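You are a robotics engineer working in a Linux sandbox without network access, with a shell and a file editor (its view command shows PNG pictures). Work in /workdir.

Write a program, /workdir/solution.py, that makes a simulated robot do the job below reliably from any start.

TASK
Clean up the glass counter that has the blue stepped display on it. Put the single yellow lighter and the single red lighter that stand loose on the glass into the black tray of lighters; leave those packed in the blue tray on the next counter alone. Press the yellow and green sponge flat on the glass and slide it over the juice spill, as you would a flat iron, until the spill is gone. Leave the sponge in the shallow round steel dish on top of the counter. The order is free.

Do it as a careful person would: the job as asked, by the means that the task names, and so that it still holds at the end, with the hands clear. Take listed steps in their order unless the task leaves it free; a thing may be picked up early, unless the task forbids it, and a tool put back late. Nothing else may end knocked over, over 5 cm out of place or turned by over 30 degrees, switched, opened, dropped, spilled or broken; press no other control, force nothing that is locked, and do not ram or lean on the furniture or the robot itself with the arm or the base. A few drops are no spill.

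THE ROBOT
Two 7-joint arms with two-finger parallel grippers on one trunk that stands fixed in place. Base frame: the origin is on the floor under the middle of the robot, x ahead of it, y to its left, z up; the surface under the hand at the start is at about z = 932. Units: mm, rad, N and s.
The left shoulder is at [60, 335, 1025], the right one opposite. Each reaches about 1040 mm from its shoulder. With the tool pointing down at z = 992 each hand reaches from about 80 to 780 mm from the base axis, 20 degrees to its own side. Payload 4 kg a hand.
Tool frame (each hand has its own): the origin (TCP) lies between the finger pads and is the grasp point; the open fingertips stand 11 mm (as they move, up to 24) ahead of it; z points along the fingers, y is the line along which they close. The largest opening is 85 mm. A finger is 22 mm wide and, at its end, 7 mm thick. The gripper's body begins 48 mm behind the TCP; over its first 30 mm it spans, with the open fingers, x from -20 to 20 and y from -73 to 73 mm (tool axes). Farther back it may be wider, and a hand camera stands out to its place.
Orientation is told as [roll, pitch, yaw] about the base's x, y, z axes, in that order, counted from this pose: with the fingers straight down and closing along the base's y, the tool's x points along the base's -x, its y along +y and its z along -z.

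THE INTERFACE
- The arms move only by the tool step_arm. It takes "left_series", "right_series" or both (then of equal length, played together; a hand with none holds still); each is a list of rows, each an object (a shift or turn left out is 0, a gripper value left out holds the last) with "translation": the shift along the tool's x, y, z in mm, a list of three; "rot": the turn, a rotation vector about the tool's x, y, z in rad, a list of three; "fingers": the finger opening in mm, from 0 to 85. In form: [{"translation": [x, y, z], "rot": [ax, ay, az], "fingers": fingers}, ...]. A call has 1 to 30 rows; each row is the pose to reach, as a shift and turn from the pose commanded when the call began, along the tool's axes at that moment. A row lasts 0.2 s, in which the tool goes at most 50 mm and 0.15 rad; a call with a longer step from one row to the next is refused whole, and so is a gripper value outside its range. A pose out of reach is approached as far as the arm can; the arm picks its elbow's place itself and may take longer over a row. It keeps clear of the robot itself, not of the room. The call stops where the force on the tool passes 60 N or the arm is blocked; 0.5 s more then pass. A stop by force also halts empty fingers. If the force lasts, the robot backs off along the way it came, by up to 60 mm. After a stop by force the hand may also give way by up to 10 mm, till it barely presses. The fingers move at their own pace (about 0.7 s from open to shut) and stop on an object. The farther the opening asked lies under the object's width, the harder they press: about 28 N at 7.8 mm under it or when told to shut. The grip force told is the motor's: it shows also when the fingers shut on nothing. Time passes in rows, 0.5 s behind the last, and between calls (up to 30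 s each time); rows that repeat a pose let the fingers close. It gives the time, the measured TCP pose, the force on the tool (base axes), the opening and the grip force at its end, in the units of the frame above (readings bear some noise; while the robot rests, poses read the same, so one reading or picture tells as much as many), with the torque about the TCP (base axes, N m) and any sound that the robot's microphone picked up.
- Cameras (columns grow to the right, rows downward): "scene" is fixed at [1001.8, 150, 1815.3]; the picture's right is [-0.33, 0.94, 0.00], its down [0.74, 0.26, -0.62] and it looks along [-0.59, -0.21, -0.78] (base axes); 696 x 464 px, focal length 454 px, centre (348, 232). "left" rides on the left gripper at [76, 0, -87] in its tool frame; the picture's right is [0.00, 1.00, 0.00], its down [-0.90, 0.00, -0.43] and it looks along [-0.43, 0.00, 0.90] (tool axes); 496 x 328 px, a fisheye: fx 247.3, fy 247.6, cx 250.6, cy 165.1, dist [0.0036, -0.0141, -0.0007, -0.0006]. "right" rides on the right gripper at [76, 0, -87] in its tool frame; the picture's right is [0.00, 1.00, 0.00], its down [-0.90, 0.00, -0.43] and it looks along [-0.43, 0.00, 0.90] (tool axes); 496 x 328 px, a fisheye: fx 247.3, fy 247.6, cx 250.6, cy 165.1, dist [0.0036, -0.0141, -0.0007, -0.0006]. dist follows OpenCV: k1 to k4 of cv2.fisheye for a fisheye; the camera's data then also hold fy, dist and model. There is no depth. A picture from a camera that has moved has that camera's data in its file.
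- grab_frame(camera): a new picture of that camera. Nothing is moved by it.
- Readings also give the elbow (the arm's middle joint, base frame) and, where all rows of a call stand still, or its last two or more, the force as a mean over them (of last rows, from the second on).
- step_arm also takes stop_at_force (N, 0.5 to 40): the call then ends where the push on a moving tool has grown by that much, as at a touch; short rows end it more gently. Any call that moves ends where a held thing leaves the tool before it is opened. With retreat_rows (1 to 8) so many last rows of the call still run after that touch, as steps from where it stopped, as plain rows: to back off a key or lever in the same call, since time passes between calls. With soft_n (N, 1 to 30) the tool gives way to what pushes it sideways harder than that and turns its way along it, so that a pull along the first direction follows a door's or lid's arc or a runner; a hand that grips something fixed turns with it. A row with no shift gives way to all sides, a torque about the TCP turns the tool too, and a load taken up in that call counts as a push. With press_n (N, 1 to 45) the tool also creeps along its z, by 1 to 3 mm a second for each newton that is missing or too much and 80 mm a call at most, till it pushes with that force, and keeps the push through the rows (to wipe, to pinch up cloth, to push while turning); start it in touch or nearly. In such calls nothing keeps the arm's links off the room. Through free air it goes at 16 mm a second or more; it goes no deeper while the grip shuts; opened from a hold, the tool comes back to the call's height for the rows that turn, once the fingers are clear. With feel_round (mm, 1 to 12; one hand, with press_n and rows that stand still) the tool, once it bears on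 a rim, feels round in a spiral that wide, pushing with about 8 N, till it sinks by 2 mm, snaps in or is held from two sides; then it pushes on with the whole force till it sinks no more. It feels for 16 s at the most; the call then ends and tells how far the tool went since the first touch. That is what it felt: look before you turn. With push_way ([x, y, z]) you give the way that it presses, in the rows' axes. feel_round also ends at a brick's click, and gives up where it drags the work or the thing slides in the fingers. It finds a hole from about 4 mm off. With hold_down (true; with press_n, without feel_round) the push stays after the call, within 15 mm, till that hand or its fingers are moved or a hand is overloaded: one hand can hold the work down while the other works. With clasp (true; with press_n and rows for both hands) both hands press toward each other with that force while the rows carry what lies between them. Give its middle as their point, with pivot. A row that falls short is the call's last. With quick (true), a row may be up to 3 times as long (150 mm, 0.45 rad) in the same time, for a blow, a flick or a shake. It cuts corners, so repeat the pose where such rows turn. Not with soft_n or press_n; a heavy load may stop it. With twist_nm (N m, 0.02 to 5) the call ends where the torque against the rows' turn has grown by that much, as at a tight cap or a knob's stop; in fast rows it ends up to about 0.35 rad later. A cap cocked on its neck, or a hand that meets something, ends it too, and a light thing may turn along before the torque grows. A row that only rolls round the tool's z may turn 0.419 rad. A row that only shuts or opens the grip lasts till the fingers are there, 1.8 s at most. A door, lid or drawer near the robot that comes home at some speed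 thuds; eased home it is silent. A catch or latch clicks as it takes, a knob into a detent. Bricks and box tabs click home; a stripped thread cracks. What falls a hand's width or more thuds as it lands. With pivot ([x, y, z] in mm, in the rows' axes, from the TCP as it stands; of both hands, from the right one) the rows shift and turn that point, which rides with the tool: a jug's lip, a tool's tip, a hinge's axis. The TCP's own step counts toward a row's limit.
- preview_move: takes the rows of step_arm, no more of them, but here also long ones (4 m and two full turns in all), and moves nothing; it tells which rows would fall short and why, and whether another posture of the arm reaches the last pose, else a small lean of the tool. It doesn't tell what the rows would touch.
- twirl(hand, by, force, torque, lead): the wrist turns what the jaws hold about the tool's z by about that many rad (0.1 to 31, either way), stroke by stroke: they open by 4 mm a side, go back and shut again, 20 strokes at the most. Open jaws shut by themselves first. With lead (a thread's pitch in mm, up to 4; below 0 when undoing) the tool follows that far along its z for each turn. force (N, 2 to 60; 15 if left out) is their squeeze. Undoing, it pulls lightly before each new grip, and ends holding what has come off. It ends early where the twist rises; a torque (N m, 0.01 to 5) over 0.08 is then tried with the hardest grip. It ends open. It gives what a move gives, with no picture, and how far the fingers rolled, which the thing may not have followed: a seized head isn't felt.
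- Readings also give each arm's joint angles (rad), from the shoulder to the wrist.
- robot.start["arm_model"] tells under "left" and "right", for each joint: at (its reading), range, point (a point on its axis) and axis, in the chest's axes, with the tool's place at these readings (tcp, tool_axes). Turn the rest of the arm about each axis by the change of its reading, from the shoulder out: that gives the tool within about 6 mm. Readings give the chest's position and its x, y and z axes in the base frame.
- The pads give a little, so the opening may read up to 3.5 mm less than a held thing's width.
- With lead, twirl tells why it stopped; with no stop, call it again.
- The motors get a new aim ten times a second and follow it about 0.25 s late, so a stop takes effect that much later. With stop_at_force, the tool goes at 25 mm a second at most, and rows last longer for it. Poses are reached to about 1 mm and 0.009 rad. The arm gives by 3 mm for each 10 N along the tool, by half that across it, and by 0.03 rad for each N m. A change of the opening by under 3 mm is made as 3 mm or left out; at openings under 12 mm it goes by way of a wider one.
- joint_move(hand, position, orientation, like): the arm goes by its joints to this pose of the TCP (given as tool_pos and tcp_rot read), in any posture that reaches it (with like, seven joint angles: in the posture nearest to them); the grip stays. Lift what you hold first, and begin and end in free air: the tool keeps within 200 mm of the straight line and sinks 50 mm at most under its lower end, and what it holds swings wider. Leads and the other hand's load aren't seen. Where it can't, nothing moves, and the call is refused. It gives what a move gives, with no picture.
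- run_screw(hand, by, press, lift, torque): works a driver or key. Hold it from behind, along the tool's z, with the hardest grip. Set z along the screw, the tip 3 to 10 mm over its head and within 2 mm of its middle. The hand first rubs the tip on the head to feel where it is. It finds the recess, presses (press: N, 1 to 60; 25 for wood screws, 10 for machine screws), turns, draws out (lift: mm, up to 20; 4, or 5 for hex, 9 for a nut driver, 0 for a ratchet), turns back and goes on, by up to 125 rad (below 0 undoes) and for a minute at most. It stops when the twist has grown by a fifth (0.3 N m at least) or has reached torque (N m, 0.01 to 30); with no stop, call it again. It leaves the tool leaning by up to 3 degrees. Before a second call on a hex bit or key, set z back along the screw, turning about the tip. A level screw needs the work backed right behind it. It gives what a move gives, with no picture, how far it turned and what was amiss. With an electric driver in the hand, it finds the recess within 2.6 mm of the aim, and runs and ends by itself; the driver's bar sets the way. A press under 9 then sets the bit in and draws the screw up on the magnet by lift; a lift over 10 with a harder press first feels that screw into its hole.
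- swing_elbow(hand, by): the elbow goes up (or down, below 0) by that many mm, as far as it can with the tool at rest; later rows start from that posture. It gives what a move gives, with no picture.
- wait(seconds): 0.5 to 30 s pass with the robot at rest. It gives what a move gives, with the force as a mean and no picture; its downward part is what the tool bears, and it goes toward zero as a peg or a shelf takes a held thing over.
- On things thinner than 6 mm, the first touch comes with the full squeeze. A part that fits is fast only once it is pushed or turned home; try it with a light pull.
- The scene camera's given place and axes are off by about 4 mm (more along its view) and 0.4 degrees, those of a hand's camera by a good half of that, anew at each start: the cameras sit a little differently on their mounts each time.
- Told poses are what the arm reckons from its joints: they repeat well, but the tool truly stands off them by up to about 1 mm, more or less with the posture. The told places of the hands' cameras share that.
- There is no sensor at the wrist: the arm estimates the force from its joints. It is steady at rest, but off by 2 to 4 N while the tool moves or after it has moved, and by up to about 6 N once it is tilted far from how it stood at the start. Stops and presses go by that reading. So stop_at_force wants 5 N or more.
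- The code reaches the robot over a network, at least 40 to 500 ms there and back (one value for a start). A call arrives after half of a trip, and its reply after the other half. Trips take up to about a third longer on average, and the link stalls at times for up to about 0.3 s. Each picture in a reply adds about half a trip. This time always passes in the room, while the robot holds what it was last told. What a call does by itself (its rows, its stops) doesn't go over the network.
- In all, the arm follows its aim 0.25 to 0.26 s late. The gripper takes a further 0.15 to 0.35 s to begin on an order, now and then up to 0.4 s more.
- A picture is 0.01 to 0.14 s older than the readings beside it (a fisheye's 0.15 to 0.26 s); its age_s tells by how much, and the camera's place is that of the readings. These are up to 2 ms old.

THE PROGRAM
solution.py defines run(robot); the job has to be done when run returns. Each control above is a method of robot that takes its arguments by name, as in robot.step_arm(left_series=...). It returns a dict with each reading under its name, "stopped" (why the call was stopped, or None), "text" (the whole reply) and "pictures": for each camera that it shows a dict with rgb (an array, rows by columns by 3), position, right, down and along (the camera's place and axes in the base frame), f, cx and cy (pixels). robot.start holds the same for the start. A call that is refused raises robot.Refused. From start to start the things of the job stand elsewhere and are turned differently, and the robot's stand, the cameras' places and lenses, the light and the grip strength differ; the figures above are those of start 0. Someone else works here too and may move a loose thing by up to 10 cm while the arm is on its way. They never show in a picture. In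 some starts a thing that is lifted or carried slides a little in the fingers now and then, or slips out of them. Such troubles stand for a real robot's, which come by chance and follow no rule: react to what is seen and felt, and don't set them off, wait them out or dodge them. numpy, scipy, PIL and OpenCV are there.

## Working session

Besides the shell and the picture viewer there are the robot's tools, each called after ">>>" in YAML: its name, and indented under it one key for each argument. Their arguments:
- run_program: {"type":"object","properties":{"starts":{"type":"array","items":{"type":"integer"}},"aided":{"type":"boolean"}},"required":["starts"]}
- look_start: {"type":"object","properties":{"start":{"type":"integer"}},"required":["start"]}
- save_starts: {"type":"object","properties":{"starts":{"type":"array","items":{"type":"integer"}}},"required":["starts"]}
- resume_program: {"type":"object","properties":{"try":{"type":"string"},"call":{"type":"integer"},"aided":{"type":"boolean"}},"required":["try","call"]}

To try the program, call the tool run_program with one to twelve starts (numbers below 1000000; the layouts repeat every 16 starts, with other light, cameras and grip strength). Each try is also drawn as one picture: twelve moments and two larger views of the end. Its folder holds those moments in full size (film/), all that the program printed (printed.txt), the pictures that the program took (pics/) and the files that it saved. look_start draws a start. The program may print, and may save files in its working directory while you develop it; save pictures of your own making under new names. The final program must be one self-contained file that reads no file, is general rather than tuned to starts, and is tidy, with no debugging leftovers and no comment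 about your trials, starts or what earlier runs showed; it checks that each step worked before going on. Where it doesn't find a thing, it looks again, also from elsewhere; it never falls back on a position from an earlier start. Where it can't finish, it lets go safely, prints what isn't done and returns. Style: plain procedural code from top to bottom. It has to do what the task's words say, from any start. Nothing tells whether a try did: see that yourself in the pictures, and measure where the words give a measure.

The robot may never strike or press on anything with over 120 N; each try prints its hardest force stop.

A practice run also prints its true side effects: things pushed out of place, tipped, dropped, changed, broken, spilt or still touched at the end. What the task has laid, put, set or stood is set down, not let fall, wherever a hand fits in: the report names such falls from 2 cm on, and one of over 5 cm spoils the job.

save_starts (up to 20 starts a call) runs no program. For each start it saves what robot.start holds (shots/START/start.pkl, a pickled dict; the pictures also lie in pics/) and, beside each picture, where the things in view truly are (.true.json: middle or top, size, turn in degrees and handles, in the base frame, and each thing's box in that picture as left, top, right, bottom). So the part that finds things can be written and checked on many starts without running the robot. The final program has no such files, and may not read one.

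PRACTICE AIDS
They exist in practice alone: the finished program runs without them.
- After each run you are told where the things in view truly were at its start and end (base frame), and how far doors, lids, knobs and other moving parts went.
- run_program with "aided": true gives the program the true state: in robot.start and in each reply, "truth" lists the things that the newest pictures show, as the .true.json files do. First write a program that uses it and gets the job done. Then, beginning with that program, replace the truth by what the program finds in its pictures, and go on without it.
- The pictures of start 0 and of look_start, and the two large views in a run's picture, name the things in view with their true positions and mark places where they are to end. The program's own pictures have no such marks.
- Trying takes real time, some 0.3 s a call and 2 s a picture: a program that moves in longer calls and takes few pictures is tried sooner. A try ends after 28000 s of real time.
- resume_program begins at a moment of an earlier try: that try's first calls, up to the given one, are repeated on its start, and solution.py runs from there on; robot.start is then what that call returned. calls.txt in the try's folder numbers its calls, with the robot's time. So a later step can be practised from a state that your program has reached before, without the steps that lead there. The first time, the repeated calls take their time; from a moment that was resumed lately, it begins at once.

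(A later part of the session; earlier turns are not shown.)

```bash
cd /workdir && cat src/c_move.py
```

```text
# ---------------------------------------------------------------- room for the arm

def leaning(heading, lean):
    """Tool axes whose fingers lean from straight down toward a bearing, with the camera ahead."""
    z = level(heading) * np.sin(lean) - UP * np.cos(lean)
    x = level(heading) * np.cos(lean) + UP * np.sin(lean)
    return np.column_stack([x, level(heading - np.pi / 2), z])


def lifted(pose, by):
    return pose[0] + by * UP, pose[1]


def backed(pose, by):
    return pose[0] - by * pose[1][:, 2], pose[1]


def arm_shape(hand, pose):
    """With the elbow up: the arm's bearing, its upper part's tilt and the elbow's bend at a tool pose."""
    out = backed(pose, WRIST_TO_TCP)[0] - SHOULDER[hand]
    span = np.linalg.norm(out)
    bend = np.arccos(np.clip((span ** 2 - UPPER_ARM ** 2 - FOREARM ** 2) / (2 * UPPER_ARM * FOREARM), -1, 1))
    tilt = np.arccos(out[2] / span) - np.arctan2(FOREARM * np.sin(bend), UPPER_ARM + FOREARM * np.cos(bend))
    return bearing(out), tilt, bend


def forearm_axes(hand, pose):
    """The axes that the tool would have with a straight wrist; z runs along the forearm."""
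    swing, tilt, bend = arm_shape(hand, pose)
    return leaning(swing, np.pi - tilt - bend)


def posture(hand, pose):
    """The seven joint angles that reach a tool pose with the elbow up."""
    swing, tilt, bend = arm_shape(hand, pose)
    wrist = wrap(Rotation.from_matrix(forearm_axes(hand, pose).T @ pose[1]).as_euler("ZYZ") + [np.pi, 0, np.pi])
    if abs(wrist[0]) > 2.3:
        wrist = wrap(wrist * [1, -1, 1] + [np.pi, 0, np.pi])
    return np.r_[-swing, tilt, 0, bend, wrist] * np.resize([1 if hand == "left" else -1, 1], 7)


def reach_to_spare(hand, pose):
    """About how far a tool pose lies within the limits of elbow and wrist."""
    span = np.linalg.norm(backed(pose, WRIST_TO_TCP)[0] - SHOULDER[hand])
    bend = np.arccos(np.clip(forearm_axes(hand, pose)[:, 2] @ pose[1][:, 2], -1, 1))
    return min(UPPER_ARM + FOREARM - 17 - span, span - 260, (WRIST_BEND - bend) * WRIST_TO_TCP)


def hand_blocks(opening):
    """The half of the hand on its +y side, as blocks (low corner, high corner) in tool axes."""
    gap, tip = opening / 2, fingertip(opening)
    return [[(-11, gap, tip - 38), (11, gap + 8, tip)],          # pad
            [(-11, gap, tip - 40), (11, gap + 14, tip - 18)],    # back of the finger
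            [(-20, gap, -80), (20, gap + 14, tip - 39)],         # inner knuckle
            [(-14, gap, -80), (14, gap + 32, tip - 44)],         # outer knuckle
            [(-20, 0, -80), (20, 73, -48)],                      # palm
            [(-62, 0, -120), (0, 35, -80)],                      # plug
            [(0, 0, -220), (100, 48, -75)],                      # camera
            [(-48, 0, -360), (48, 48, -78)]]                     # wrist


def clearance(blocks, pose, points):
    """How far the points keep from these blocks and their mirror images; below 0 if one is inside."""
    local = (points - pose[0]) @ pose[1]
    local[:, 1] = abs(local[:, 1])
    low, high = np.transpose(blocks, (1, 0, 2))
    outside = np.maximum(low - local[:, None], local[:, None] - high)
    gaps = np.linalg.norm(np.maximum(outside, 0), axis=-1) + np.minimum(outside.max(-1), 0)
    return gaps.min(initial=100.0)


def room(hand, pose, opening, points, load=()):
    """How far hand, load and forearm keep from the points at a tool pose."""
    wrist, forearm = backed(pose, WRIST_TO_TCP)[0], forearm_axes(hand, pose)[:, 2]
    along = np.clip((points - wrist) @ forearm, -FOREARM, 0)
    arm = np.linalg.norm(points - wrist - along[:, None] * forearm, axis=1).min(initial=200.0) - 50
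    return min(arm, clearance(hand_blocks(opening) + list(load), pose, points))


def tray_points():
    """Points along the top of the tray's walls and all over the row of lighters in it."""
    x, y = TRAY_LENGTH / 2 - TRAY_WALL, TRAY_WIDTH / 2 - TRAY_WALL
    parts = [grid(np.linspace(-x, x, 49), [-y - TRAY_WALL, -y, y, y + TRAY_WALL], [TRAY_HEIGHT]),
             grid([-x - TRAY_WALL, -x, x, x + TRAY_WALL], np.linspace(-y, y, 23), [TRAY_HEIGHT]),
             grid(np.linspace(-91, 91, 47), [-6, 6], TRAY_FLOOR + np.linspace(39, LIGHTER_HEIGHT, 6))]
    return np.vstack([part.reshape(-1, 3) for part in parts])


def obstacles(but=None):
    """Points on all that is known to stand on the glass, but for the named thing and those held."""
    lighter = grid([-12, -4, 4, 12], [-6, 6], np.linspace(0, LIGHTER_HEIGHT, 9) - LIGHTER_BODY / 2)
    forms = {"tray": tray_points(), "yellow": lighter.reshape(-1, 3), "red": lighter.reshape(-1, 3)}
    return np.vstack([world["goods"]] + [
        placed(form, world[name]) for name, form in forms.items()
        if world[name] is not None and name != but and name not in held.values()])


# ---------------------------------------------------------------- moving

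def tool_pose(hand):
    axes = Rotation.from_euler("xyz", now[hand + "_tcp_rot"]).as_matrix() @ np.diag([-1.0, 1.0, -1.0])
    return np.array(now[hand + "_tool_pos"], float), axes


def heading_and_swing(hand, pose, twist=0.0):
    """Split tool axes into a heading, counted as the last joint can turn, and a swing from upright."""
    axis = np.cross(-UP, pose[1][:, 2])
    swing = axis / (np.linalg.norm(axis) + 1e-12) * np.arctan2(np.linalg.norm(axis), -pose[1][2, 2])
    middle = bearing(pose[0] - SHOULDER[hand]) + twist
    return middle + wrap(bearing(turned(-swing) @ pose[1][:, 0]) - middle), swing


def between(hand, start, goal, step):
    """Poses that lead straight from one pose to another, at most a step apart."""
    twist = now[hand + "_joint angles"][6] * (0.5 if hand == "right" else -0.5)
    heading, swing = heading_and_swing(hand, start, twist)
    end_heading, end_swing = heading_and_swing(hand, goal)
    turn = end_heading - heading
    if abs(wrap(turn)) < 0.2:
        turn = wrap(turn)
    count = 1 + int(max(np.linalg.norm(goal[0] - start[0]) / step,
                        (abs(turn) + np.linalg.norm(end_swing - swing)) / 0.13))
    return [(start[0] + (goal[0] - start[0]) * share,
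             turned(swing + (end_swing - swing) * share) @ leaning(heading + turn * share, 0))
            for share in np.arange(1, count + 1) / count]


def arrived(hand, pose):
    position, axes = tool_pose(hand)
    return np.linalg.norm(position - pose[0]) < 9 and Rotation.from_matrix(axes.T @ pose[1]).magnitude() < 0.02


def move(robot, hand, goal, step=22, **options):
    """Go straight to a pose; False if the tool was stopped or fell short on the way."""
    poses = between(hand, tool_pose(hand), goal, step)
    for first in range(0, len(poses), 29):
        position, axes = tool_pose(hand)
        stretch = poses[first:first + 29]
        rows = [{"translation": ((point - position) @ axes).tolist(),
                 "rot": Rotation.from_matrix(axes.T @ turn).as_rotvec().tolist()} for point, turn in stretch]
        now.update(robot.step_arm(**{hand + "_series": rows + rows[-1:]}, **options))
        trace_move(hand, stretch[-1], options)  #DEV
        if now["stopped"] or not arrived(hand, stretch[-1]):
            return False
    return True


def move_by_joints(robot, hand, goal):
    """Go to a pose in short joint moves, which keep the elbow up and the joints off their ends."""
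    poses = between(hand, tool_pose(hand), goal, 25)
    last = posture(hand, poses[0])
    for pose, after in zip(poses, poses[1:] + [None]):
        if after is not None and abs(posture(hand, after) - last)[:6].max() < 0.6:
            continue
        last = posture(hand, pose)
        try:
            now.update(robot.joint_move(
                hand=hand, position=pose[0].tolist(), like=last.tolist(),
                orientation=Rotation.from_matrix(pose[1] * [-1, 1, -1]).as_euler("xyz").tolist()))
            trace_move(hand, pose, "joints") if after is None or now["stopped"] else 0  #DEV
        except robot.Refused:
            trace("REFUSED", pose[0], last)  #DEV
            move(robot, hand, pose)
        if now["stopped"]:
            return False
    return arrived(hand, goal)


def travel(robot, hand, goal):
    """Go to a pose by rising as far as the things on the counter ask for, crossing and sinking."""
    start, points = tool_pose(hand), obstacles()
    load = [LOAD_BLOCKS[held[hand]]] if held[hand] else []
    ways = []
    for height in range(100, 460, 20):
        ends = [lifted(pose, max(0, world["glass"] + height - pose[0][2])) for pose in (start, goal)]
        free = min(room(hand, pose, now[hand + "_grip_width"], points, load)
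                   for pose in between(hand, *ends, 25))
        ways.append((min(free, 28) - 0.04 * height, ends))
        if free > 28:
            break
    up, over = max(ways, key=lambda way: way[0])[1]
    if up[0][2] > start[0][2] + 1:
        move(robot, hand, up)
        if now["stopped"]:
            return False
    if held[hand]:
        crossed = move(robot, hand, over) or not now["stopped"] and move_by_joints(robot, hand, over)
    else:
        crossed = move_by_joints(robot, hand, over)
    return crossed and (over[0][2] < goal[0][2] + 1 or move(robot, hand, goal))


def set_fingers(robot, hand, opening):
    if abs(now[hand + "_grip_width"] - opening) > 2:
        now.update(robot.step_arm(**{hand + "_series": [{"fingers": float(opening)}] * 3}))
        trace_move(hand, tool_pose(hand), {"fingers": opening})  #DEV


def still_holds(hand):
    """Whether the hand feels what it has taken between its fingers."""
    if now[hand + "_grasp_force"] < 3 or now[hand + "_grip_width"] < 6:
        held[hand] = None
    return held[hand] is not None


def picture(robot, camera):
    """A new picture with all that is needed to tell where its pixels lie."""
    view = dict(robot.grab_frame(camera=camera)["pictures"][camera], camera=camera)
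    view["axes"] = np.column_stack([view["right"], view["down"], view["along"]])
    view["position"] = np.array(view["position"], float)
    if camera != "scene":
        view.update(tool=tool_pose(camera), opening=now[camera + "_grip_width"], load=held[camera],
                    cx=view["cx"] + LENS_SHIFT[0], cy=view["cy"] + LENS_SHIFT[1])
        view["position"] += view["tool"][1] @ world["mounts"][camera]
    trace_view(view)  #DEV
    return view


def look_from(robot, hand, poses):
    """Pictures of a hand's camera from each of these tool poses."""
    views = []
    for pose in poses:
        travel(robot, hand, pose)
        if held[hand] and not still_holds(hand):
            break
        views.append(picture(robot, hand))
    return views


def look_round(robot, hand, point, turns=(30, -30)):
    """Close pictures of a point of the glass from several sides where the hand has room."""
    points, ahead = obstacles(), bearing(point - SHOULDER[hand])
    poses = {turn: (over_glass(point, 125) - 120 * level(ahead + turn * DEG),
                    leaning(ahead + turn * DEG, 40 * DEG)) for turn in range(-120, 121, 10)}
    free = [turn for turn, pose in poses.items()
            if reach_to_spare(hand, pose) > 0 and room(hand, pose, OPEN, points) > 25]
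    chosen = []
    for wanted in turns:
        if free:
            chosen.append(min(free, key=lambda turn: abs(turn - wanted)))
            free = [turn for turn in free if abs(turn - chosen[-1]) >= 50]
    return look_from(robot, hand, [poses[turn] for turn in chosen])


def park(robot, hand):
    travel(robot, hand, (SHOULDER[hand] + [220, 0, 195], leaning(0, 10 * DEG)))
```

```bash
cd /workdir && cat src/d_job.py
```

```text
# ---------------------------------------------------------------- taking up and setting down

def roomiest(hand, choices, opening, points):
    """Of choices (cost, poses), the poses that leave the arm most room for their cost, as (room, poses)."""
    rated = [(min([20] + [room(hand, pose, opening, points) for pose in poses]) - cost, poses)
             for cost, poses in choices if all(reach_to_spare(hand, pose) > 0 for pose in poses)]
    return max(rated, key=lambda choice: choice[0], default=(-np.inf, None))


def grasp(robot, hand, name, pose, opening):
    """Go in to a pose, shut the fingers on the thing there and lift it a little."""
    outside, wide = tool_pose(hand), min(now[hand + "_grip_width"], OPEN)
    if move(robot, hand, pose, 5, stop_at_force=12):
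        set_fingers(robot, hand, opening)
        held[hand], world["taken at"][hand] = name, pose
        if still_holds(hand):
            move(robot, hand, lifted(pose, 20), 5)
        if still_holds(hand):
            return True
        set_fingers(robot, hand, wide)
    move(robot, hand, outside)
    return False


def sink_to_touch(robot, hand, pose):
    """Sink toward a pose and a little past it until something is felt; gives the height over the pose."""
    move(robot, hand, lifted(pose, 14), 5, stop_at_force=10)
    for _ in range(3):
        before = tool_pose(hand)[0][2] - pose[0][2]
        move(robot, hand, lifted(pose, -10), 1.2, stop_at_force=8)
        height = tool_pose(hand)[0][2] - pose[0][2]
        if height < 2 or height > before - 1.5:
            break
    trace("touch at", height)  #DEV
    return height


def let_go(robot, hand, opening):
    set_fingers(robot, hand, opening)
    held[hand] = None
    move(robot, hand, backed(tool_pose(hand), 55), 10)


def set_down(robot, hand, pose, opening):
    """Lower what the hand holds until it stands and let go; False if it meets something too early."""
    above = tool_pose(hand)
    if sink_to_touch(robot, hand, pose) > 25:
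        move(robot, hand, above)
        return False
    let_go(robot, hand, opening)
    return True


def put_back(robot, hand):
    """Set what the hand still holds down where it was taken from."""
    if still_holds(hand) and travel(robot, hand, lifted(world["taken at"][hand], 35)):
        sink_to_touch(robot, hand, world["taken at"][hand])
        let_go(robot, hand, TAKING if hand == "left" else OPEN)


# ---------------------------------------------------------------- looking over the counter

def sweep(robot, hand, shift):
    """Pictures of a hand's part of the counter from high above it."""
    set_fingers(robot, hand, OPEN)
    return look_from(robot, hand, [(np.array([x, y - shift, z + shift]), leaning(heading * DEG, lean * DEG))
                                   for x, y, z, heading, lean in LOOKOUTS[hand]])


def calibrate(camera, views):
    """Find a camera's colour cast and, on a hand, its true place; put its views right."""
    world["gains"][camera] = white_balance(views)
    if camera != "scene":
        error = mount_error(views)
        world["mounts"][camera] += error
        for view in views:
            view["position"] += view["tool"][1] @ error
    return views


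def survey(robot, shift):
    """Look over the whole counter with all cameras and note the things whose place isn't known."""
    scene = calibrate("scene", [picture(robot, "scene")])
    right = calibrate("right", sweep(robot, "right", shift))
    park(robot, "right")
    left = calibrate("left", sweep(robot, "left", shift))
    if world["sponge"] is None:
        world["sponge"] = find_sponge(right, RISING)
        if world["sponge"] is not None and "right" not in world["taken at"]:
            world["glass"] = world["sponge"][0][2] - SPONGE_HEIGHT / 2
    if world["spill"] is None:
        world["spill"] = best_of([patch for patch in juice_patches(left + right) if len(patch[1]) > 600], 0.5)
    world["goods"] = find_goods(left + right)
    if world["spill"] is not None:
        world["goods"] = world["goods"][apart(world["goods"].T, world["spill"].mean(0)) > 70]
    if world["dish"] is None:
        world["dish"] = find_dish(right)
    if world["tray"] is None:
        world["tray"] = find_tray(left + scene)
    for colour in LIGHTERS:
        if world[colour] is None:
            world[colour] = find_lighter(left + right, colour)
    trace_world()  #DEV


# ---------------------------------------------------------------- the lighters

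def holding_pose(foot, heading, hold):
    """The tool pose that holds an upright lighter.

    A hold tells the tool's lean, the height of the grip over the lighter's foot and the lighter's
    turn in the hand, which is 0 with the pads on its broad faces.
    """
    return backed((foot + hold["height"] * UP, leaning(heading, hold["lean"])), GRIP_DEPTH)


def best_slot(colour, hold):
    """The roomiest place in the tray for a lighter held so, as (room, tool pose)."""
    tray, points = world["tray"], obstacles(colour)
    near = points[apart(points.T, tray[0]) < 125]
    body = [[(-LIGHTER_WIDTH / 2, 0, 0), (LIGHTER_WIDTH / 2, LIGHTER_THICKNESS / 2, LIGHTER_HEIGHT)]]
    opening = (LIGHTER_WIDTH if hold["turn"] else LIGHTER_THICKNESS) + LETTING_GO
    feet = placed(grid(np.arange(-80, 81, 10), [-33, -30, -27, 27, 30, 33], [TRAY_FLOOR]), tray)
    slots = []
    for heading in bearing(tray[1][:, 0]) + np.arange(0, 360, 10) * DEG:
        for foot in feet.reshape(-1, 3):
            pose = holding_pose(foot, heading, hold)
            spare = min(reach_to_spare("left", pose), reach_to_spare("left", lifted(pose, 100)))
            if spare > 0:
                loose = clearance(body, (foot, turned((heading + hold["turn"]) * UP)), near)
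                free = clearance(hand_blocks(opening), pose, near)
                slots.append((min(loose, free, 6) + 0.1 * (loose + free) + 0.01 * min(spare, 40), pose))
    best = -np.inf, None
    for score, pose in sorted(slots, key=lambda slot: -slot[0]):
        if score < best[0]:
            break
        score -= 0.15 * max(0, 22 - room("left", pose, opening, world["goods"]))
        best = max(best, (score, pose), key=lambda slot: slot[0])
    return best


def best_approach(colour, hold):
    """The roomiest way to a standing lighter, as (room, [pose to look from, to go in from, to grip at])."""
    choices = []
    for about, skew in itertools.product((0, 180), (0,) if hold["turn"] else (0, -12, 12, -24, 24)):
        heading = bearing(world[colour][1][:, 0]) - hold["turn"] + (about + skew) * DEG
        pose = holding_pose(over_glass(world[colour][0]), heading, hold)
        look = pose[0] + 60 * UP - 115 * level(heading), pose[1]
        choices.append((abs(skew) / 4, [look, backed(pose, 65), pose]))
    return roomiest("left", choices, TAKING, obstacles(colour))


def plan_hold(colour):
    """The (approach, hold) with most room both where the lighter stands and in the tray."""
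    plans = [(0, None, None)]
    for lean, height, turn in itertools.product((45, 33), (56, 68), (0, 90)):
        hold = {"lean": lean * DEG, "height": height, "turn": turn * DEG}
        here, approach = best_approach(colour, hold)
        if here > 0:
            plans.append((min(here / 2, best_slot(colour, hold)[0]), approach, hold))
            trace("plan", lean, height, turn, "heading", round(bearing(approach[0][1][:, 0]) / DEG), "here", here, "both", plans[-1][0])  #DEV
            if plans[-1][0] > 4:
                break
    return max(plans, key=lambda plan: plan[0])[1:]


def take_standing(robot, colour, views, approach):
    """Take up a standing lighter; False if it isn't there any more or doesn't stay in the hand."""
    set_fingers(robot, "left", TAKING)
    if not travel(robot, "left", approach[0]):
        return False
    last = picture(robot, "left")
    _, lighter = fit(views + [last], lighter_shape(colour), world[colour], [0, 1], [2.5])
    trace("last look", match([last], lighter_shape(colour), lighter, 4), lighter[0] - world[colour][0])  #DEV
    if match([last], lighter_shape(colour), lighter, 4) < 0.2:
        return False
    outside, pose = [(position + lighter[0] - world[colour][0], axes) for position, axes in approach[1:]]
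    return move(robot, "left", outside) and grasp(robot, "left", colour, pose, 0)


def stand_in_tray(robot, colour, hold):
    """Carry the held lighter over the tray, see that the tray is still there and set it in."""
    for _ in range(4):
        free, pose = best_slot(colour, hold)
        views = look_from(robot, "left", [lifted(pose, OVER_TRAY)]) if free > 0 else []
        if not views:
            return False
        before, world["tray"] = world["tray"], find_tray(views, world["tray"])
        trace_world("tray")  #DEV
        if world["tray"] is None:
            return False
        turn = turned(wrap(bearing(world["tray"][1][:, 0]) - bearing(before[1][:, 0]), np.pi) * UP)
        slot = world["tray"][0] + turn @ (pose[0] - before[0]), turn @ pose[1]
        if (apart(slot[0], pose[0]) < 10 and move(robot, "left", lifted(slot, OVER_TRAY))
                and set_down(robot, "left", slot, now["left_grip_width"] + LETTING_GO)):
            world[colour] = (backed(slot, -GRIP_DEPTH)[0] + (LIGHTER_BODY / 2 - hold["height"]) * UP,
                             turned((bearing(slot[1][:, 0]) + hold["turn"]) * UP))
            return True
        if not still_holds("left"):
            break
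    return False


def pinching_pose(lighter, along, heading, lean):
    """The tool pose whose fingertips come down on both sides of a lying lighter."""
    axes = leaning(heading, lean)
    lowest = axes @ [-11 * np.sign(lean), 0, fingertip(TAKING)]
    return lighter[0] + along * lighter[1][:, 2] - LIGHTER_THICKNESS / 2 * UP - lowest, axes


def raising_pose(lighter):
    return pinching_pose(lighter, 19, bearing(lighter[1][:, 2]), RAISING_LEAN)


def carried(lighter, grip, middle, axes):
    """The tool's and the lighter's pose once a gripped lighter's middle and the tool's axes are these."""
    turn = axes @ grip[1].T
    return (middle + turn @ (grip[0] - lighter[0]), axes), (middle, turn @ lighter[1])


def plan_raising(colour):
    """Tool poses (take, set down) that stand a fallen lighter on a free spot of the glass.

    Where the hand has no room for that, they lay it there in a way that leaves room next time.
    """
    lighter, points = world[colour], obstacles(colour)
    places = list(itertools.product(world["free spots"], np.arange(-180, 180, 20) * DEG))
    free, grips = roomiest("left", [(0, [raising_pose(lighter), lifted(raising_pose(lighter), 80)])], TAKING, points)
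    trace("raising room", free)  #DEV
    if free > 4:
        choices = [(abs(heading), [carried(lighter, grips[0], over_glass(spot, LIGHTER_BODY / 2),
                                           leaning(heading, RAISING_LEAN + np.pi / 2))[0]])
                   for spot, heading in places]
    else:
        choices = []
        for along, turn, lean in itertools.product((8, -14, 22), range(0, 360, 15), (0, 20, 40)):
            if abs(wrap(turn, 180)) <= 30:
                grip = pinching_pose(lighter, along, bearing(lighter[1][:, 2]) + turn * DEG, lean * DEG)
                choices.append(((abs(along - 8) + abs(wrap(turn, 180)) + lean) / 15, [grip, lifted(grip, 80)]))
        free, grips = roomiest("left", choices, TAKING, points)
        trace("pinching room", free)  #DEV
        if free < -10:
            return None
        choices = []
        for spot, turn in places:
            pose, laid = carried(lighter, grips[0], over_glass(spot, LIGHTER_THICKNESS / 2),
                                 turned(turn * UP) @ grips[0][1])
            spare = reach_to_spare("left", lifted(raising_pose(laid), 80))
            choices.append((abs(turn) - min(spare, 80) / 8, [pose, raising_pose(laid)]))
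    free, poses = roomiest("left", choices, TAKING, points)
    return (grips[0], poses[0]) if free > 0 else None


def raise_fallen(robot, colour):
    """Take a fallen lighter off what it lies on and set it on a free spot."""
    plan = plan_raising(colour)
    if plan is None:
        return False
    grip, pose = plan
    set_fingers(robot, "left", TAKING)
    return (travel(robot, "left", lifted(grip, 35)) and sink_to_touch(robot, "left", grip) < 7
            and grasp(robot, "left", colour, lifted(tool_pose("left"), 3), 0)
            and travel(robot, "left", lifted(pose, 35)) and set_down(robot, "left", pose, TAKING))


def shows_in_tray(views, colour):
    """Whether the views show this colour inside the tray."""
    x, y = TRAY_LENGTH / 2 - TRAY_WALL, TRAY_WIDTH / 2 - TRAY_WALL
    points = placed(grid(np.arange(-x, x, 3), np.arange(-y, y, 3), np.arange(8, 64, 3)), world["tray"])
    trace("in tray", colour, np.count_nonzero(agreement(views, colour, points) > 0.75))  #DEV
    return np.count_nonzero(agreement(views, colour, points) > 0.75) > 25


def put_lighter_away(robot, colour):
    """Bring one lighter into the tray; True once it is seen there."""
    place = None if world[colour] is None else world[colour][0]
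    for attempt in range(2 * ATTEMPTS):
        set_fingers(robot, "left", OPEN)
        close = place is not None and world["tray"] is not None
        views = look_round(robot, "left", place) if close else sweep(robot, "left", attempt % 4 * 12)
        if not close:
            world["tray"] = find_tray(views)
        if world["tray"] is None:
            continue
        if shows_in_tray(views, colour):
            return True
        world[colour] = find_lighter(views, colour)
        trace_world(colour)  #DEV
        expected, place = place, None if world[colour] is None else world[colour][0]
        if place is None or not close or apart(place, expected) > 60:
            continue
        if world[colour][1][2, 2] < 0.5:
            moved = raise_fallen(robot, colour)
        else:
            world["free spots"].append(place)
            approach, hold = plan_hold(colour)
            moved = (hold is not None and take_standing(robot, colour, views, approach)
                     and stand_in_tray(robot, colour, hold))
        put_back(robot, "left")
        here = backed(tool_pose("left"), -65)[0]
        place = here if moved else here + (place - here) * min(1, 120 / (apart(place, here) + 1))
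    return False


# ---------------------------------------------------------------- the sponge

def take_sponge(robot):
    """Find the sponge and take it from above by its long sides."""
    set_fingers(robot, "right", OPEN)
    for attempt in range(ATTEMPTS):
        if world["sponge"] is None:
            world["sponge"] = find_sponge(sweep(robot, "right", attempt % 4 * 12), TUMBLING)
            continue
        middle, axes = world["sponge"]
        ahead = bearing(middle - SHOULDER["right"])
        heading = ahead + wrap(bearing(axes[:, 0]) - ahead, np.pi)
        views = look_from(robot, "right", [backed((middle, leaning(heading, WIPING_LEAN)), 90)])
        world["sponge"] = find_sponge(views, SLIDING)
        trace_world("sponge")  #DEV
        if world["sponge"] is None or apart(world["sponge"][0], middle) > 12:
            continue
        middle, axes = world["sponge"]
        heading += wrap(bearing(axes[:, 0]) - heading, np.pi)
        pose = backed((middle, leaning(heading, WIPING_LEAN)), SPONGE_GRIP)
        if move(robot, "right", backed(pose, 30)) and grasp(robot, "right", "sponge", pose, SQUEEZED):
            return True
    return False


def wiping_way(wet):
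    """Points that lead the sponge round the wet points and inward, then to and fro both ways."""
    axes = turned(WIPING_HEADING * UP)[:2, :2]
    wet = wet[:, :2] @ axes
    angles = np.linspace(0, 4 * np.pi, 49)
    spiral = np.column_stack([np.cos(angles), np.sin(angles)]) * np.minimum(1, 1.6 - angles / 10)[:, None]
    zigzag = np.column_stack([np.repeat(np.linspace(-1, 1, 5), 2), np.resize([-1, 1, 1, -1], 10)])
    corners = np.vstack([spiral, 0.9 * zigzag, -0.9 * zigzag[:, ::-1], [0, 0]])
    corners = (wet.min(0) + wet.max(0)) / 2 + corners * (np.ptp(wet, axis=0) / 2 - [10, 0])
    run = np.r_[0, np.cumsum(np.linalg.norm(np.diff(corners, axis=0), axis=1))]
    way = np.column_stack([np.interp(np.arange(0, run[-1], WIPING_STEP), run, axis) for axis in corners.T])
    if world["dish"] is not None:
        away = way - world["dish"][:2] @ axes
        away = np.sign(away) * np.maximum(abs(away) - [SPONGE_LENGTH / 2, SPONGE_WIDTH / 2], 0.1)
        way += away * np.maximum((DISH_RADIUS + 4) / np.linalg.norm(away, axis=1) - 1, 0)[:, None]
    return way @ axes.T


def wipe_over(robot, wet):
    """Press the sponge flat on the glass and slide it over the wet points."""
    flat = leaning(WIPING_HEADING, WIPING_LEAN)
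    way = [backed((over_glass(point, SPONGE_HEIGHT / 2), flat), SPONGE_GRIP)[0] for point in wiping_way(wet)]
    if not (travel(robot, "right", lifted((way[0], flat), 35))
            and move(robot, "right", lifted((way[0], flat), 9), 8)):
        return False
    way = np.array([way[0]] * 5 + way)
    for stretch in np.array_split(way, len(way) // 30 + 1):
        position, axes = tool_pose("right")
        rows = [{"translation": (((point - position) * [1, 1, 0]) @ axes).tolist()} for point in stretch]
        now.update(robot.step_arm(right_series=rows, press_n=WIPING_FORCE, push_way=(-UP @ axes).tolist()))
        trace_move("right", (stretch[-1], flat), "press")  #DEV
        if now["stopped"] or not still_holds("right"):
            break
    finished = not now["stopped"]
    move(robot, "right", lifted(tool_pose("right"), 50), 10)
    return finished and still_holds("right")


def tint(views, points):
    """How orange the glass looks at these points in each view."""
    return np.array([ndimage.gaussian_filter(sample(layer(view, "warmth"), project(view, points)), 2)
                     for view in views])


def wipe_spill(robot):
    """Wipe until the left camera sees no juice and a further round takes no more tint off the glass."""
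    wet, middle = world["spill"], world["spill"].mean(0)
    around = middle + grid(np.arange(-80, 81, 2), np.arange(-80, 81, 2), [0])[:, :, 0]
    aside = over_glass(middle, 100) + [20, -190, 0], leaning(WIPING_HEADING, WIPING_LEAN)
    before = None
    for _ in range(5):
        if not (wipe_over(robot, wet) and travel(robot, "right", aside)):
            return False
        views = look_round(robot, "left", middle, (10, -50))
        park(robot, "left")
        rest = [points for _, points in juice_patches(views) if apart(points.mean(0), middle) < 85]
        wet = np.vstack([world["spill"]] + rest)
        after = tint(views, around)
        if before is not None:
            faded = np.count_nonzero((before - after).min(0) > 0.02)
            trace("faded", faded, float(np.nanmax((before - after).min(0))) * 100, "rest", [len(p) for p in rest])  #DEV
            if faded < 30 and len(wet) < 1.1 * len(world["spill"]):
                return True
        before = after
    return False


def lay_in_dish(robot):
    """Lay the held sponge in the dish, one end first as it is longer than the dish's floor."""
    views = look_from(robot, "right", [(over_glass(world["dish"], 130) + [20, side, 0], leaning(0, 5 * DEG))
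                                       for side in (130, -130)])
    if len(views) < 2:
        return False
    dish = world["dish"] = find_dish(views, world["dish"])
    trace_world("dish")  #DEV
    if dish is None:
        return False
    pose = backed((over_glass(dish, 27) - [3, 0, 0], leaning(0, WIPING_LEAN - 12 * DEG)), 18)
    if not (travel(robot, "right", lifted(pose, 45)) and move(robot, "right", pose, 4, stop_at_force=15)):
        return False
    let_go(robot, "right", 70)
    set_fingers(robot, "right", OPEN)
    world["sponge"] = find_sponge(look_round(robot, "right", dish), TUMBLING)
    trace_world("sponge")  #DEV
    return world["sponge"] is not None and apart(world["sponge"][0], dish) < 18


def use_sponge(robot, done):
    """Wipe the spill away and leave the sponge in the dish, taking it up anew whenever it is lost."""
    for attempt in range(ATTEMPTS):
        if not (still_holds("right") or take_sponge(robot)):
            break
        done["sponge"] = False
        if not done["spill"] and world["spill"] is not None and attempt < ATTEMPTS - 3:
            done["spill"] = wipe_spill(robot)
        elif world["dish"] is None:
            break
        elif lay_in_dish(robot):
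            done["sponge"] = True
            break
    put_back(robot, "right")


# ---------------------------------------------------------------- the job

def clean_counter(robot, done):
    for hand in SHOULDER:
        position, axes = tool_pose(hand)
        for x in (position[0], min(position[0], 280)):
            move(robot, hand, (np.array([x, position[1], max(position[2], 1220)]), axes), 40)
        park(robot, hand)
    for attempt in range(3):
        survey(robot, 15 * attempt)
        for colour in LIGHTERS:
            done[colour] = done[colour] or put_lighter_away(robot, colour)
        park(robot, "left")
        if not (done["spill"] and done["sponge"]):
            use_sponge(robot, done)
            park(robot, "right")
        if all(done.values()):
            break
        break  #DEV


def run(robot):
    now.update(robot.start)
    held.update(left=None, right=None)
    world.update({"glass": ROUGH_GLASS_HEIGHT, "goods": np.empty((0, 3)), "free spots": [], "taken at": {},
                  "gains": {}, "mounts": {hand: np.zeros(3) for hand in SHOULDER}},
                 **dict.fromkeys(("sponge", "dish", "spill", "tray") + LIGHTERS))
    steps = {"yellow": "put the yellow lighter into the tray", "red": "put the red lighter into the tray",
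             "spill": "wipe the spill away", "sponge": "leave the sponge in the dish"}
    done = dict.fromkeys(steps, False)
    try:
        clean_counter(robot, done)
    except robot.Refused as refusal:
        print("The robot refused a move:", refusal)
        for hand in SHOULDER:
            put_back(robot, hand)
            park(robot, hand)
    for name, step in steps.items():
        print("Done:" if done[name] else "NOT done:", step)
```

```bash
cd /workdir && cat dev/trace_run.py dev/x2.py dev/build.py dev/ed.py dev/off.py dev/off2.py dev/tile.py; ls runs | tail -12; ls runs/012_start2 runs/012_start2/film runs/012_start2/pics
```

```text
import pickle, time
np.set_printoptions(precision=1, suppress=True, linewidth=220)
LOG, TRUE, OUT = [], {}, open('trace.txt', 'w')
def trace(*a):
    print("  .", now.get("t"), *[round(float(x), 2) if isinstance(x, float) else x for x in a], file=OUT, flush=True)
def true_pose(t):
    if "corners" in t:
        c = np.array(t["corners"]); return np.array(t["centre"]), bearing(max(c[1] - c[0], c[2] - c[1], key=lambda v: np.hypot(*v[:2]))) / DEG
    return np.array(t.get("centre", t.get("top"))), t.get("yaw", 0)
def note_truth(things):
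    L = [t for t in things or [] if t["name"] == "lighter"]
    new = {k: t for t in things or [] for k, n in (("sponge", "sponge"), ("dish", "used ashtray"), ("tray", "black lighter tray")) if t["name"] == n and (k != "tray" or "top" in t)}
    if "tray" in TRUE or "tray" in new:
        p, yaw = true_pose(new.get("tray") or TRUE["tray"]); L = [t for t in L if abs((t["centre"] - p) @ level((yaw + 90) * DEG)) > 6 or apart(t["centre"], p) > 90]
    if len(L) == 2: new.update(yellow=L[0], red=L[1])
    elif len(L) == 1 and "red" in TRUE:
        new[held["left"] if held["left"] and np.linalg.norm(L[0]["centre"] - tool_pose("left")[0]) < 50 else min(LIGHTERS, key=lambda c: apart(TRUE[c]["centre"], L[0]["centre"]))] = L[0]
    for k, t in new.items():
        hand = [h for h in held if held[h] == k]
        if hand:
            p, R = tool_pose(hand[0]); trace("TRUE in hand", k, (t["centre"] - p) @ R, "tilt", t.get("tilt"), "yaw", round(wrap(true_pose(t)[1] - bearing(R[:, 1]) / DEG - 90, 180)))
        elif k not in TRUE or np.linalg.norm(true_pose(t)[0] - true_pose(TRUE[k])[0]) > 2.5:
            trace("TRUE", k, *true_pose(t), "tilt", t.get("tilt"), t.get("foot_top_z", t.get("top_z")))
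        TRUE[k] = t
def trace_move(hand, goal, options):
    p, R = tool_pose(hand)
    trace(hand[0].upper(), goal[0], "err", p - goal[0], round(Rotation.from_matrix(R.T @ goal[1]).magnitude() * 1000), "F", now[hand + "_contact_force"], "w", now[hand + "_grip_width"], now[hand + "_grasp_force"], "q", np.array(now[hand + "_joint angles"]), options or "", (now["stopped"] or "")[:70])
def trace_view(view):
    LOG.append({k: np.copy(v) if k == "position" else v for k, v in view.items()} | {"truth": LAST[0], "t": now["t"], "mount": np.copy(world["mounts"].get(view["camera"], 0)), "glass": world["glass"]})
    trace("view", len(LOG) - 1, view["camera"]); note_truth(LAST[0])
def trace_world(*names):
    if not names: trace("glass", world["glass"], "mounts", world["mounts"], "goods", len(world["goods"]), "spill", None if world["spill"] is None else (world["spill"].mean(0), np.ptp(world["spill"], axis=0)))
    for k in names or ("sponge", "dish", "tray") + LIGHTERS:
        w = world[k]
        if w is None: trace("FOUND NO", k); continue
        if k == "dish": w = w, np.eye(3)
        e = ""
        if k in TRUE:
            p, yaw = true_pose(TRUE[k]); e = np.r_[w[0] - p + [0, 0, {"sponge": 0, "dish": 4, "tray": 4}.get(k, 8.5)], 0 if k == "dish" else wrap(bearing(w[1][:, 0]) / DEG - yaw, 180)]
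        trace("found", k, w[0], round(bearing(w[1][:, 0]) / DEG), "z", w[1][:, 2], "ERR", e)
LAST = [None]
class Spy:
    def __init__(self, robot): self.r = robot; self.n = 0
    def __getattr__(self, k): return getattr(self.r, k)
    def grab_frame(self, **kw):
        r = self.r.grab_frame(**kw); LAST[0] = r.get("truth"); return r
job = run
def run(robot):
    T = time.process_time()
    try: job(Spy(robot))
    finally:
        pickle.dump({"views": LOG, "world": world}, open("log2.pkl", "wb"))
        print("cpu", round(time.process_time() - T), "t", now.get("t"), "pictures", len(LOG))

# practice only: let things go in mid carry, to try the recovery
real_travel, DROPS = travel, {"yellow": 1, "red": 1, "sponge": 0}
def travel(robot, hand, goal):
    name = held[hand]
    if name and DROPS[name] > 0 and apart(goal[0], tool_pose(hand)[0]) > 120:
        DROPS[name] -= 1
        rng = np.random.default_rng(int(abs(goal[0][1]) * 100))
        up = lifted(tool_pose(hand), goal[0][2] + 20 - tool_pose(hand)[0][2]); move(robot, hand, up)
        poses = between(hand, up, lifted(goal, 20), 22)[:30]; poses = poses[:max(3, int(len(poses) * rng.uniform(0.1, 0.75)))]
        p, R = tool_pose(hand)
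        rows = [{"translation": ((q - p) @ R).tolist(), "rot": Rotation.from_matrix(R.T @ Q).as_rotvec().tolist()} for q, Q in poses]
        rows[-3]["fingers"] = 85.0
        now.update(robot.step_arm(**{hand + "_series": rows})); trace("DROPPED", name, tool_pose(hand)[0])
        return False
    return real_travel(robot, hand, goal)
def use_sponge(robot, done): pass
import sys,glob
s=''.join(open(f).read() for f in sorted(glob.glob('/workdir/src/*.py')))
if 'final' in sys.argv: s=''.join(l for l in s.splitlines(True) if not l.rstrip().endswith('#DEV'))
else:
    s+=open('/workdir/dev/trace_run.py').read()
    for f in sys.argv[1:]:s+=open(f).read()
open('/workdir/solution.py','w').write(s);compile(s,'s','exec');print(len(s.splitlines()),'lines')
class F:
    def __init__(s,n):s.p='/workdir/src/'+{'a':'a_head','b':'b_see','c':'c_move','d':'d_job'}[n]+'.py';s.t=open(s.p).read()
    def save(s):open(s.p,'w').write(s.t)
    def rep(s,a,b):
        assert a in s.t,a
        s.t=s.t.replace(a,b);s.save()
    def fn(s,name,new):
        """replace a whole top-level function"""
        i=s.t.index('def '+name+'(');j=s.t.find('\n\n\n',i);j=len(s.t) if j<0 else j+3
        s.t=s.t[:i]+(new.strip('\n')+'\n\n\n' if new.strip() else '')+s.t[j:];s.save()
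import sys,time;sys.path.insert(0,'/workdir/dev')
from data import *;from tile import tile;import cam
for f in('src/a_head.py','src/b_see.py','src/c_move.py','src/d_job.py','dev/trace.py'):exec(open('/workdir/'+f).read())
np.set_printoptions(precision=1,suppress=True,linewidth=200)
def mkview(e):
    v=dict(e[2],load=None,camera=e[1],tag=e[0],truth=e[3]);v['axes']=np.column_stack([v['right'],v['down'],v['along']])
    if e[1]!='scene':
        h=e[1];v['tool']=np.array(e[4][h+'_tool_pos']),Rotation.from_euler('xyz',e[4][h+'_tcp_rot']).as_matrix()@np.diag([-1.,1,-1]);v['opening']=e[4][h+'_grip_width'];v['cx']-=1.7;v['cy']-=1.1
    return v
def prep(L):
    V=[mkview(e) for e in L];world['gains']={};world['glass']=glass(L)
    for c in('left','right','scene'):
        S=[v for v in V if v['camera']==c and v['tag']=='survey'];world['gains'][c]=white_balance(S)
        if c!='scene':
            d=mount_error(S)
            for v in V:
                if v['camera']==c:v['position']=v['position']+v['tool'][1]@d
    return V
def sel(V,tag,c=None):return [v for v in V if v['tag']==tag and (c is None or v['camera'] in c)]
def err(pose,t,dz=0):
    if pose is None:return None
    if 'corners' in t:
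        c=np.array(t['corners']);yaw=bearing(max(c[1]-c[0],c[2]-c[1],key=lambda v:np.hypot(*v[:2])))/DEG
    else:yaw=t['yaw']
    return np.r_[pose[0]-t.get('centre',t.get('top'))+[0,0,dz],wrap(bearing(pose[1][:,0])/DEG-yaw,180),np.arccos(min(1,pose[1][2,2]))/DEG]
def show_fit(v,name,pts,size=260,pad=10):
    u=project(v,pts);rays=(pts-v['position'])@v['axes'];C=pts[cv2.convexHull(np.float32(rays[:,:2]/rays[:,2:]),returnPoints=False)[:,0]]
    E=[np.linspace(a,b,10) for a,b in zip(C,np.roll(C,1,0))]
    l=np.nan_to_num(layer(v,name),nan=.5)
    return np.vstack([cam.overlay(v,E,size,.7,pad),cam.overlay(dict(v,rgb=np.dstack([l*255]*3)),E,size,1,pad)])
def tpose(t,dz=0):
    if 'corners' in t:
        c=np.array(t['corners']);yaw=bearing(max(c[1]-c[0],c[2]-c[1],key=lambda v:np.hypot(*v[:2])))
    else:yaw=t['yaw']*DEG
    return np.array(t.get('centre',t.get('top')))-[0,0,dz],turned(yaw*UP)
from off import *
import off
def load(run):
    D=pickle.load(open('/workdir/runs/'+run+'/log2.pkl','rb'));world.clear();world.update(D['world']);V=D['views']
    for v in V:
        if v['camera']!='scene':v['position']=v['position']+v['tool'][1]@(world['mounts'][v['camera']]-v['mount'])
    held.update(left=None,right=None)
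    return V
def runs(p):return [d.split('/')[-1] for d in sorted(glob.glob('/workdir/runs/'+p))]
def tr(V,name,k=0):
    for v in V:
        T=[t for t in v['truth'] if t['name']==name]
        if len(T)>k:return T[k]
import sys,cv2,numpy as np
def tile(ims,cols,out=None,labels=None):
    h=max(i.shape[0] for i in ims);w=max(i.shape[1] for i in ims)
    rows=(len(ims)+cols-1)//cols
    M=np.zeros((rows*h,cols*w,3),np.uint8)
    for k,i in enumerate(ims):
        if i.ndim==2:i=np.dstack([i]*3)
        i=np.ascontiguousarray(i.astype(np.uint8))
        if labels: cv2.putText(i,str(labels[k]),(3,14),0,0.5,(255,0,255),1)
        M[k//cols*h:k//cols*h+i.shape[0],k%cols*w:k%cols*w+i.shape[1]]=i
    if out:cv2.imwrite(out,M)
    return M
if __name__=='__main__':
    cols=int(sys.argv[1]);sc=float(sys.argv[2])
    tile([cv2.resize(cv2.imread(f),None,fx=sc,fy=sc,interpolation=cv2.INTER_CUBIC if sc>1 else cv2.INTER_AREA) for f in sys.argv[3:]],cols,'/workdir/dev/t.png',[f.split('/')[-3][-8:]+' '+f.split('/')[-1][:-4] for f in sys.argv[3:]])
009_start6
009_start7
010_start0
011_start0
012_start10
012_start11
012_start12
012_start13
012_start2
012_start5
012_start8
012_start9
runs/012_start2:
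calls.txt
film
film.png
log2.pkl
pics
printed.txt
solution.py
trace.txt

runs/012_start2/film:
00_0s.png
01_22s.png
02_46s.png
03_77s.png
04_97s.png
05_128s.png
06_160s.png
07_203s.png
08_243s.png
09_294s.png
10_369s.png
11_430s.png

runs/012_start2/pics:
000_left.json
000_left.png
000_right.json
000_right.png
000_scene.json
000_scene.png
011_scene.json
011_scene.png
013_right.json
013_right.png
018_right.json
018_right.png
021_right.json
021_right.png
023_right.json
023_right.png
030_left.json
030_left.png
032_left.json
032_left.png
035_left.json
035_left.png
037_left.json
037_left.png
039_left.json
039_left.png
042_left.json
042_left.png
048_left.json
048_left.png
052_left.json
052_left.png
062_left.json
062_left.png
073_left.json
073_left.png
078_left.json
078_left.png
083_left.json
083_left.png
086_left.json
086_left.png
091_left.json
091_left.png
101_left.json
101_left.png
113_left.json
113_left.png
118_left.json
118_left.png
124_right.json
124_right.png
146_left.json
146_left.png
151_left.json
151_left.png
171_left.json
171_left.png
176_left.json
176_left.png
180_right.json
180_right.png
182_right.json
182_right.png
192_right.json
192_right.png
197_right.json
197_right.png
```

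```bash
cd /workdir && grep -h -E "last look|touch at|faded|REFUSED|in tray" runs/012_start*/trace.txt | cut -c1-120 | head -120
```

```text
  . 84.7 in tray yellow 0
  . 89.9 last look 0.59 [0. 0. 0.]
  . 118.2 touch at -0.16
  . 136.0 in tray yellow 462
  . 151.9 in tray red 0
  . 159.3 last look 0.69 [ 0.2 -0.1  0. ]
  . 188.1 touch at -0.06
  . 205.9 in tray red 368
  . 381.2 faded 0 1.58 rest [171]
  . 85.3 in tray yellow 0
  . 90.8 last look 0.58 [-0.   0.2  0. ]
  . 118.0 touch at 0.38
  . 139.0 in tray yellow 423
  . 153.4 in tray red 0
  . 160.4 last look 0.67 [0.1 0.1 0. ]
  . 187.5 touch at 0.48
  . 207.3 in tray red 585
  . 372.5 faded 0 0.8 rest []
  . 89.8 in tray yellow 0
  . 95.8 last look 0.57 [-0.1 -0.2  0. ]
  . 125.3 touch at 0.02
  . 144.8 in tray yellow 451
  . 161.4 in tray red 0
  . 170.4 last look 0.69 [0.2 0.1 0. ]
  . 199.9 touch at 1.02
  . 219.2 in tray red 580
  . 397.8 faded 0 0.84 rest [155]
  . 91.7 in tray yellow 0
  . 97.2 last look 0.6 [0. 0. 0.]
  . 125.1 touch at 0.55
  . 148.1 in tray yellow 369
  . 163.9 in tray red 0
  . 171.4 last look 0.68 [0.1 0.1 0. ]
  . 199.7 touch at 0.35
  . 220.9 in tray red 591
  . 388.8 faded 0 1.62 rest []
  . 83.8 in tray yellow 0
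  . 91.4 last look 0.55 [-0.6 -0.1  0. ]
  . 119.2 touch at -0.27
  . 137.6 in tray yellow 285
  . 152.9 in tray red 0
  . 163.8 last look 0.71 [0.  0.1 0. ]
  . 191.4 touch at 0.03
  . 216.8 in tray red 547
  . 379.9 faded 0 1.0 rest []
  . 86.1 in tray yellow 0
  . 92.1 last look 0.56 [0.1 0.2 0. ]
  . 120.4 touch at 0.96
  . 138.5 in tray yellow 329
  . 154.3 in tray red 0
  . 161.5 last look 0.67 [-0.2  0.1  0. ]
  . 191.1 touch at -0.94
  . 209.2 in tray red 297
  . 380.7 faded 0 1.55 rest []
  . 85.0 in tray yellow 0
  . 89.9 last look 0.57 [0.  0.1 0. ]
  . 116.0 touch at -0.1
  . 136.0 in tray yellow 384
  . 150.7 in tray red 0
  . 158.2 last look 0.71 [-0.1  0.2  0. ]
  . 185.1 touch at -0.3
  . 203.6 in tray red 576
  . 362.6 faded 0 0.77 rest []
  . 79.6 in tray yellow 0
  . 84.8 last look 0.58 [-0.   0.1  0. ]
  . 110.4 touch at 0.18
  . 127.6 in tray yellow 467
  . 141.9 in tray red 0
  . 148.7 last look 0.7 [0.1 0.1 0. ]
  . 173.1 touch at 0.28
  . 191.3 in tray red 380
  . 345.7 faded 3 2.04 rest [43]
```

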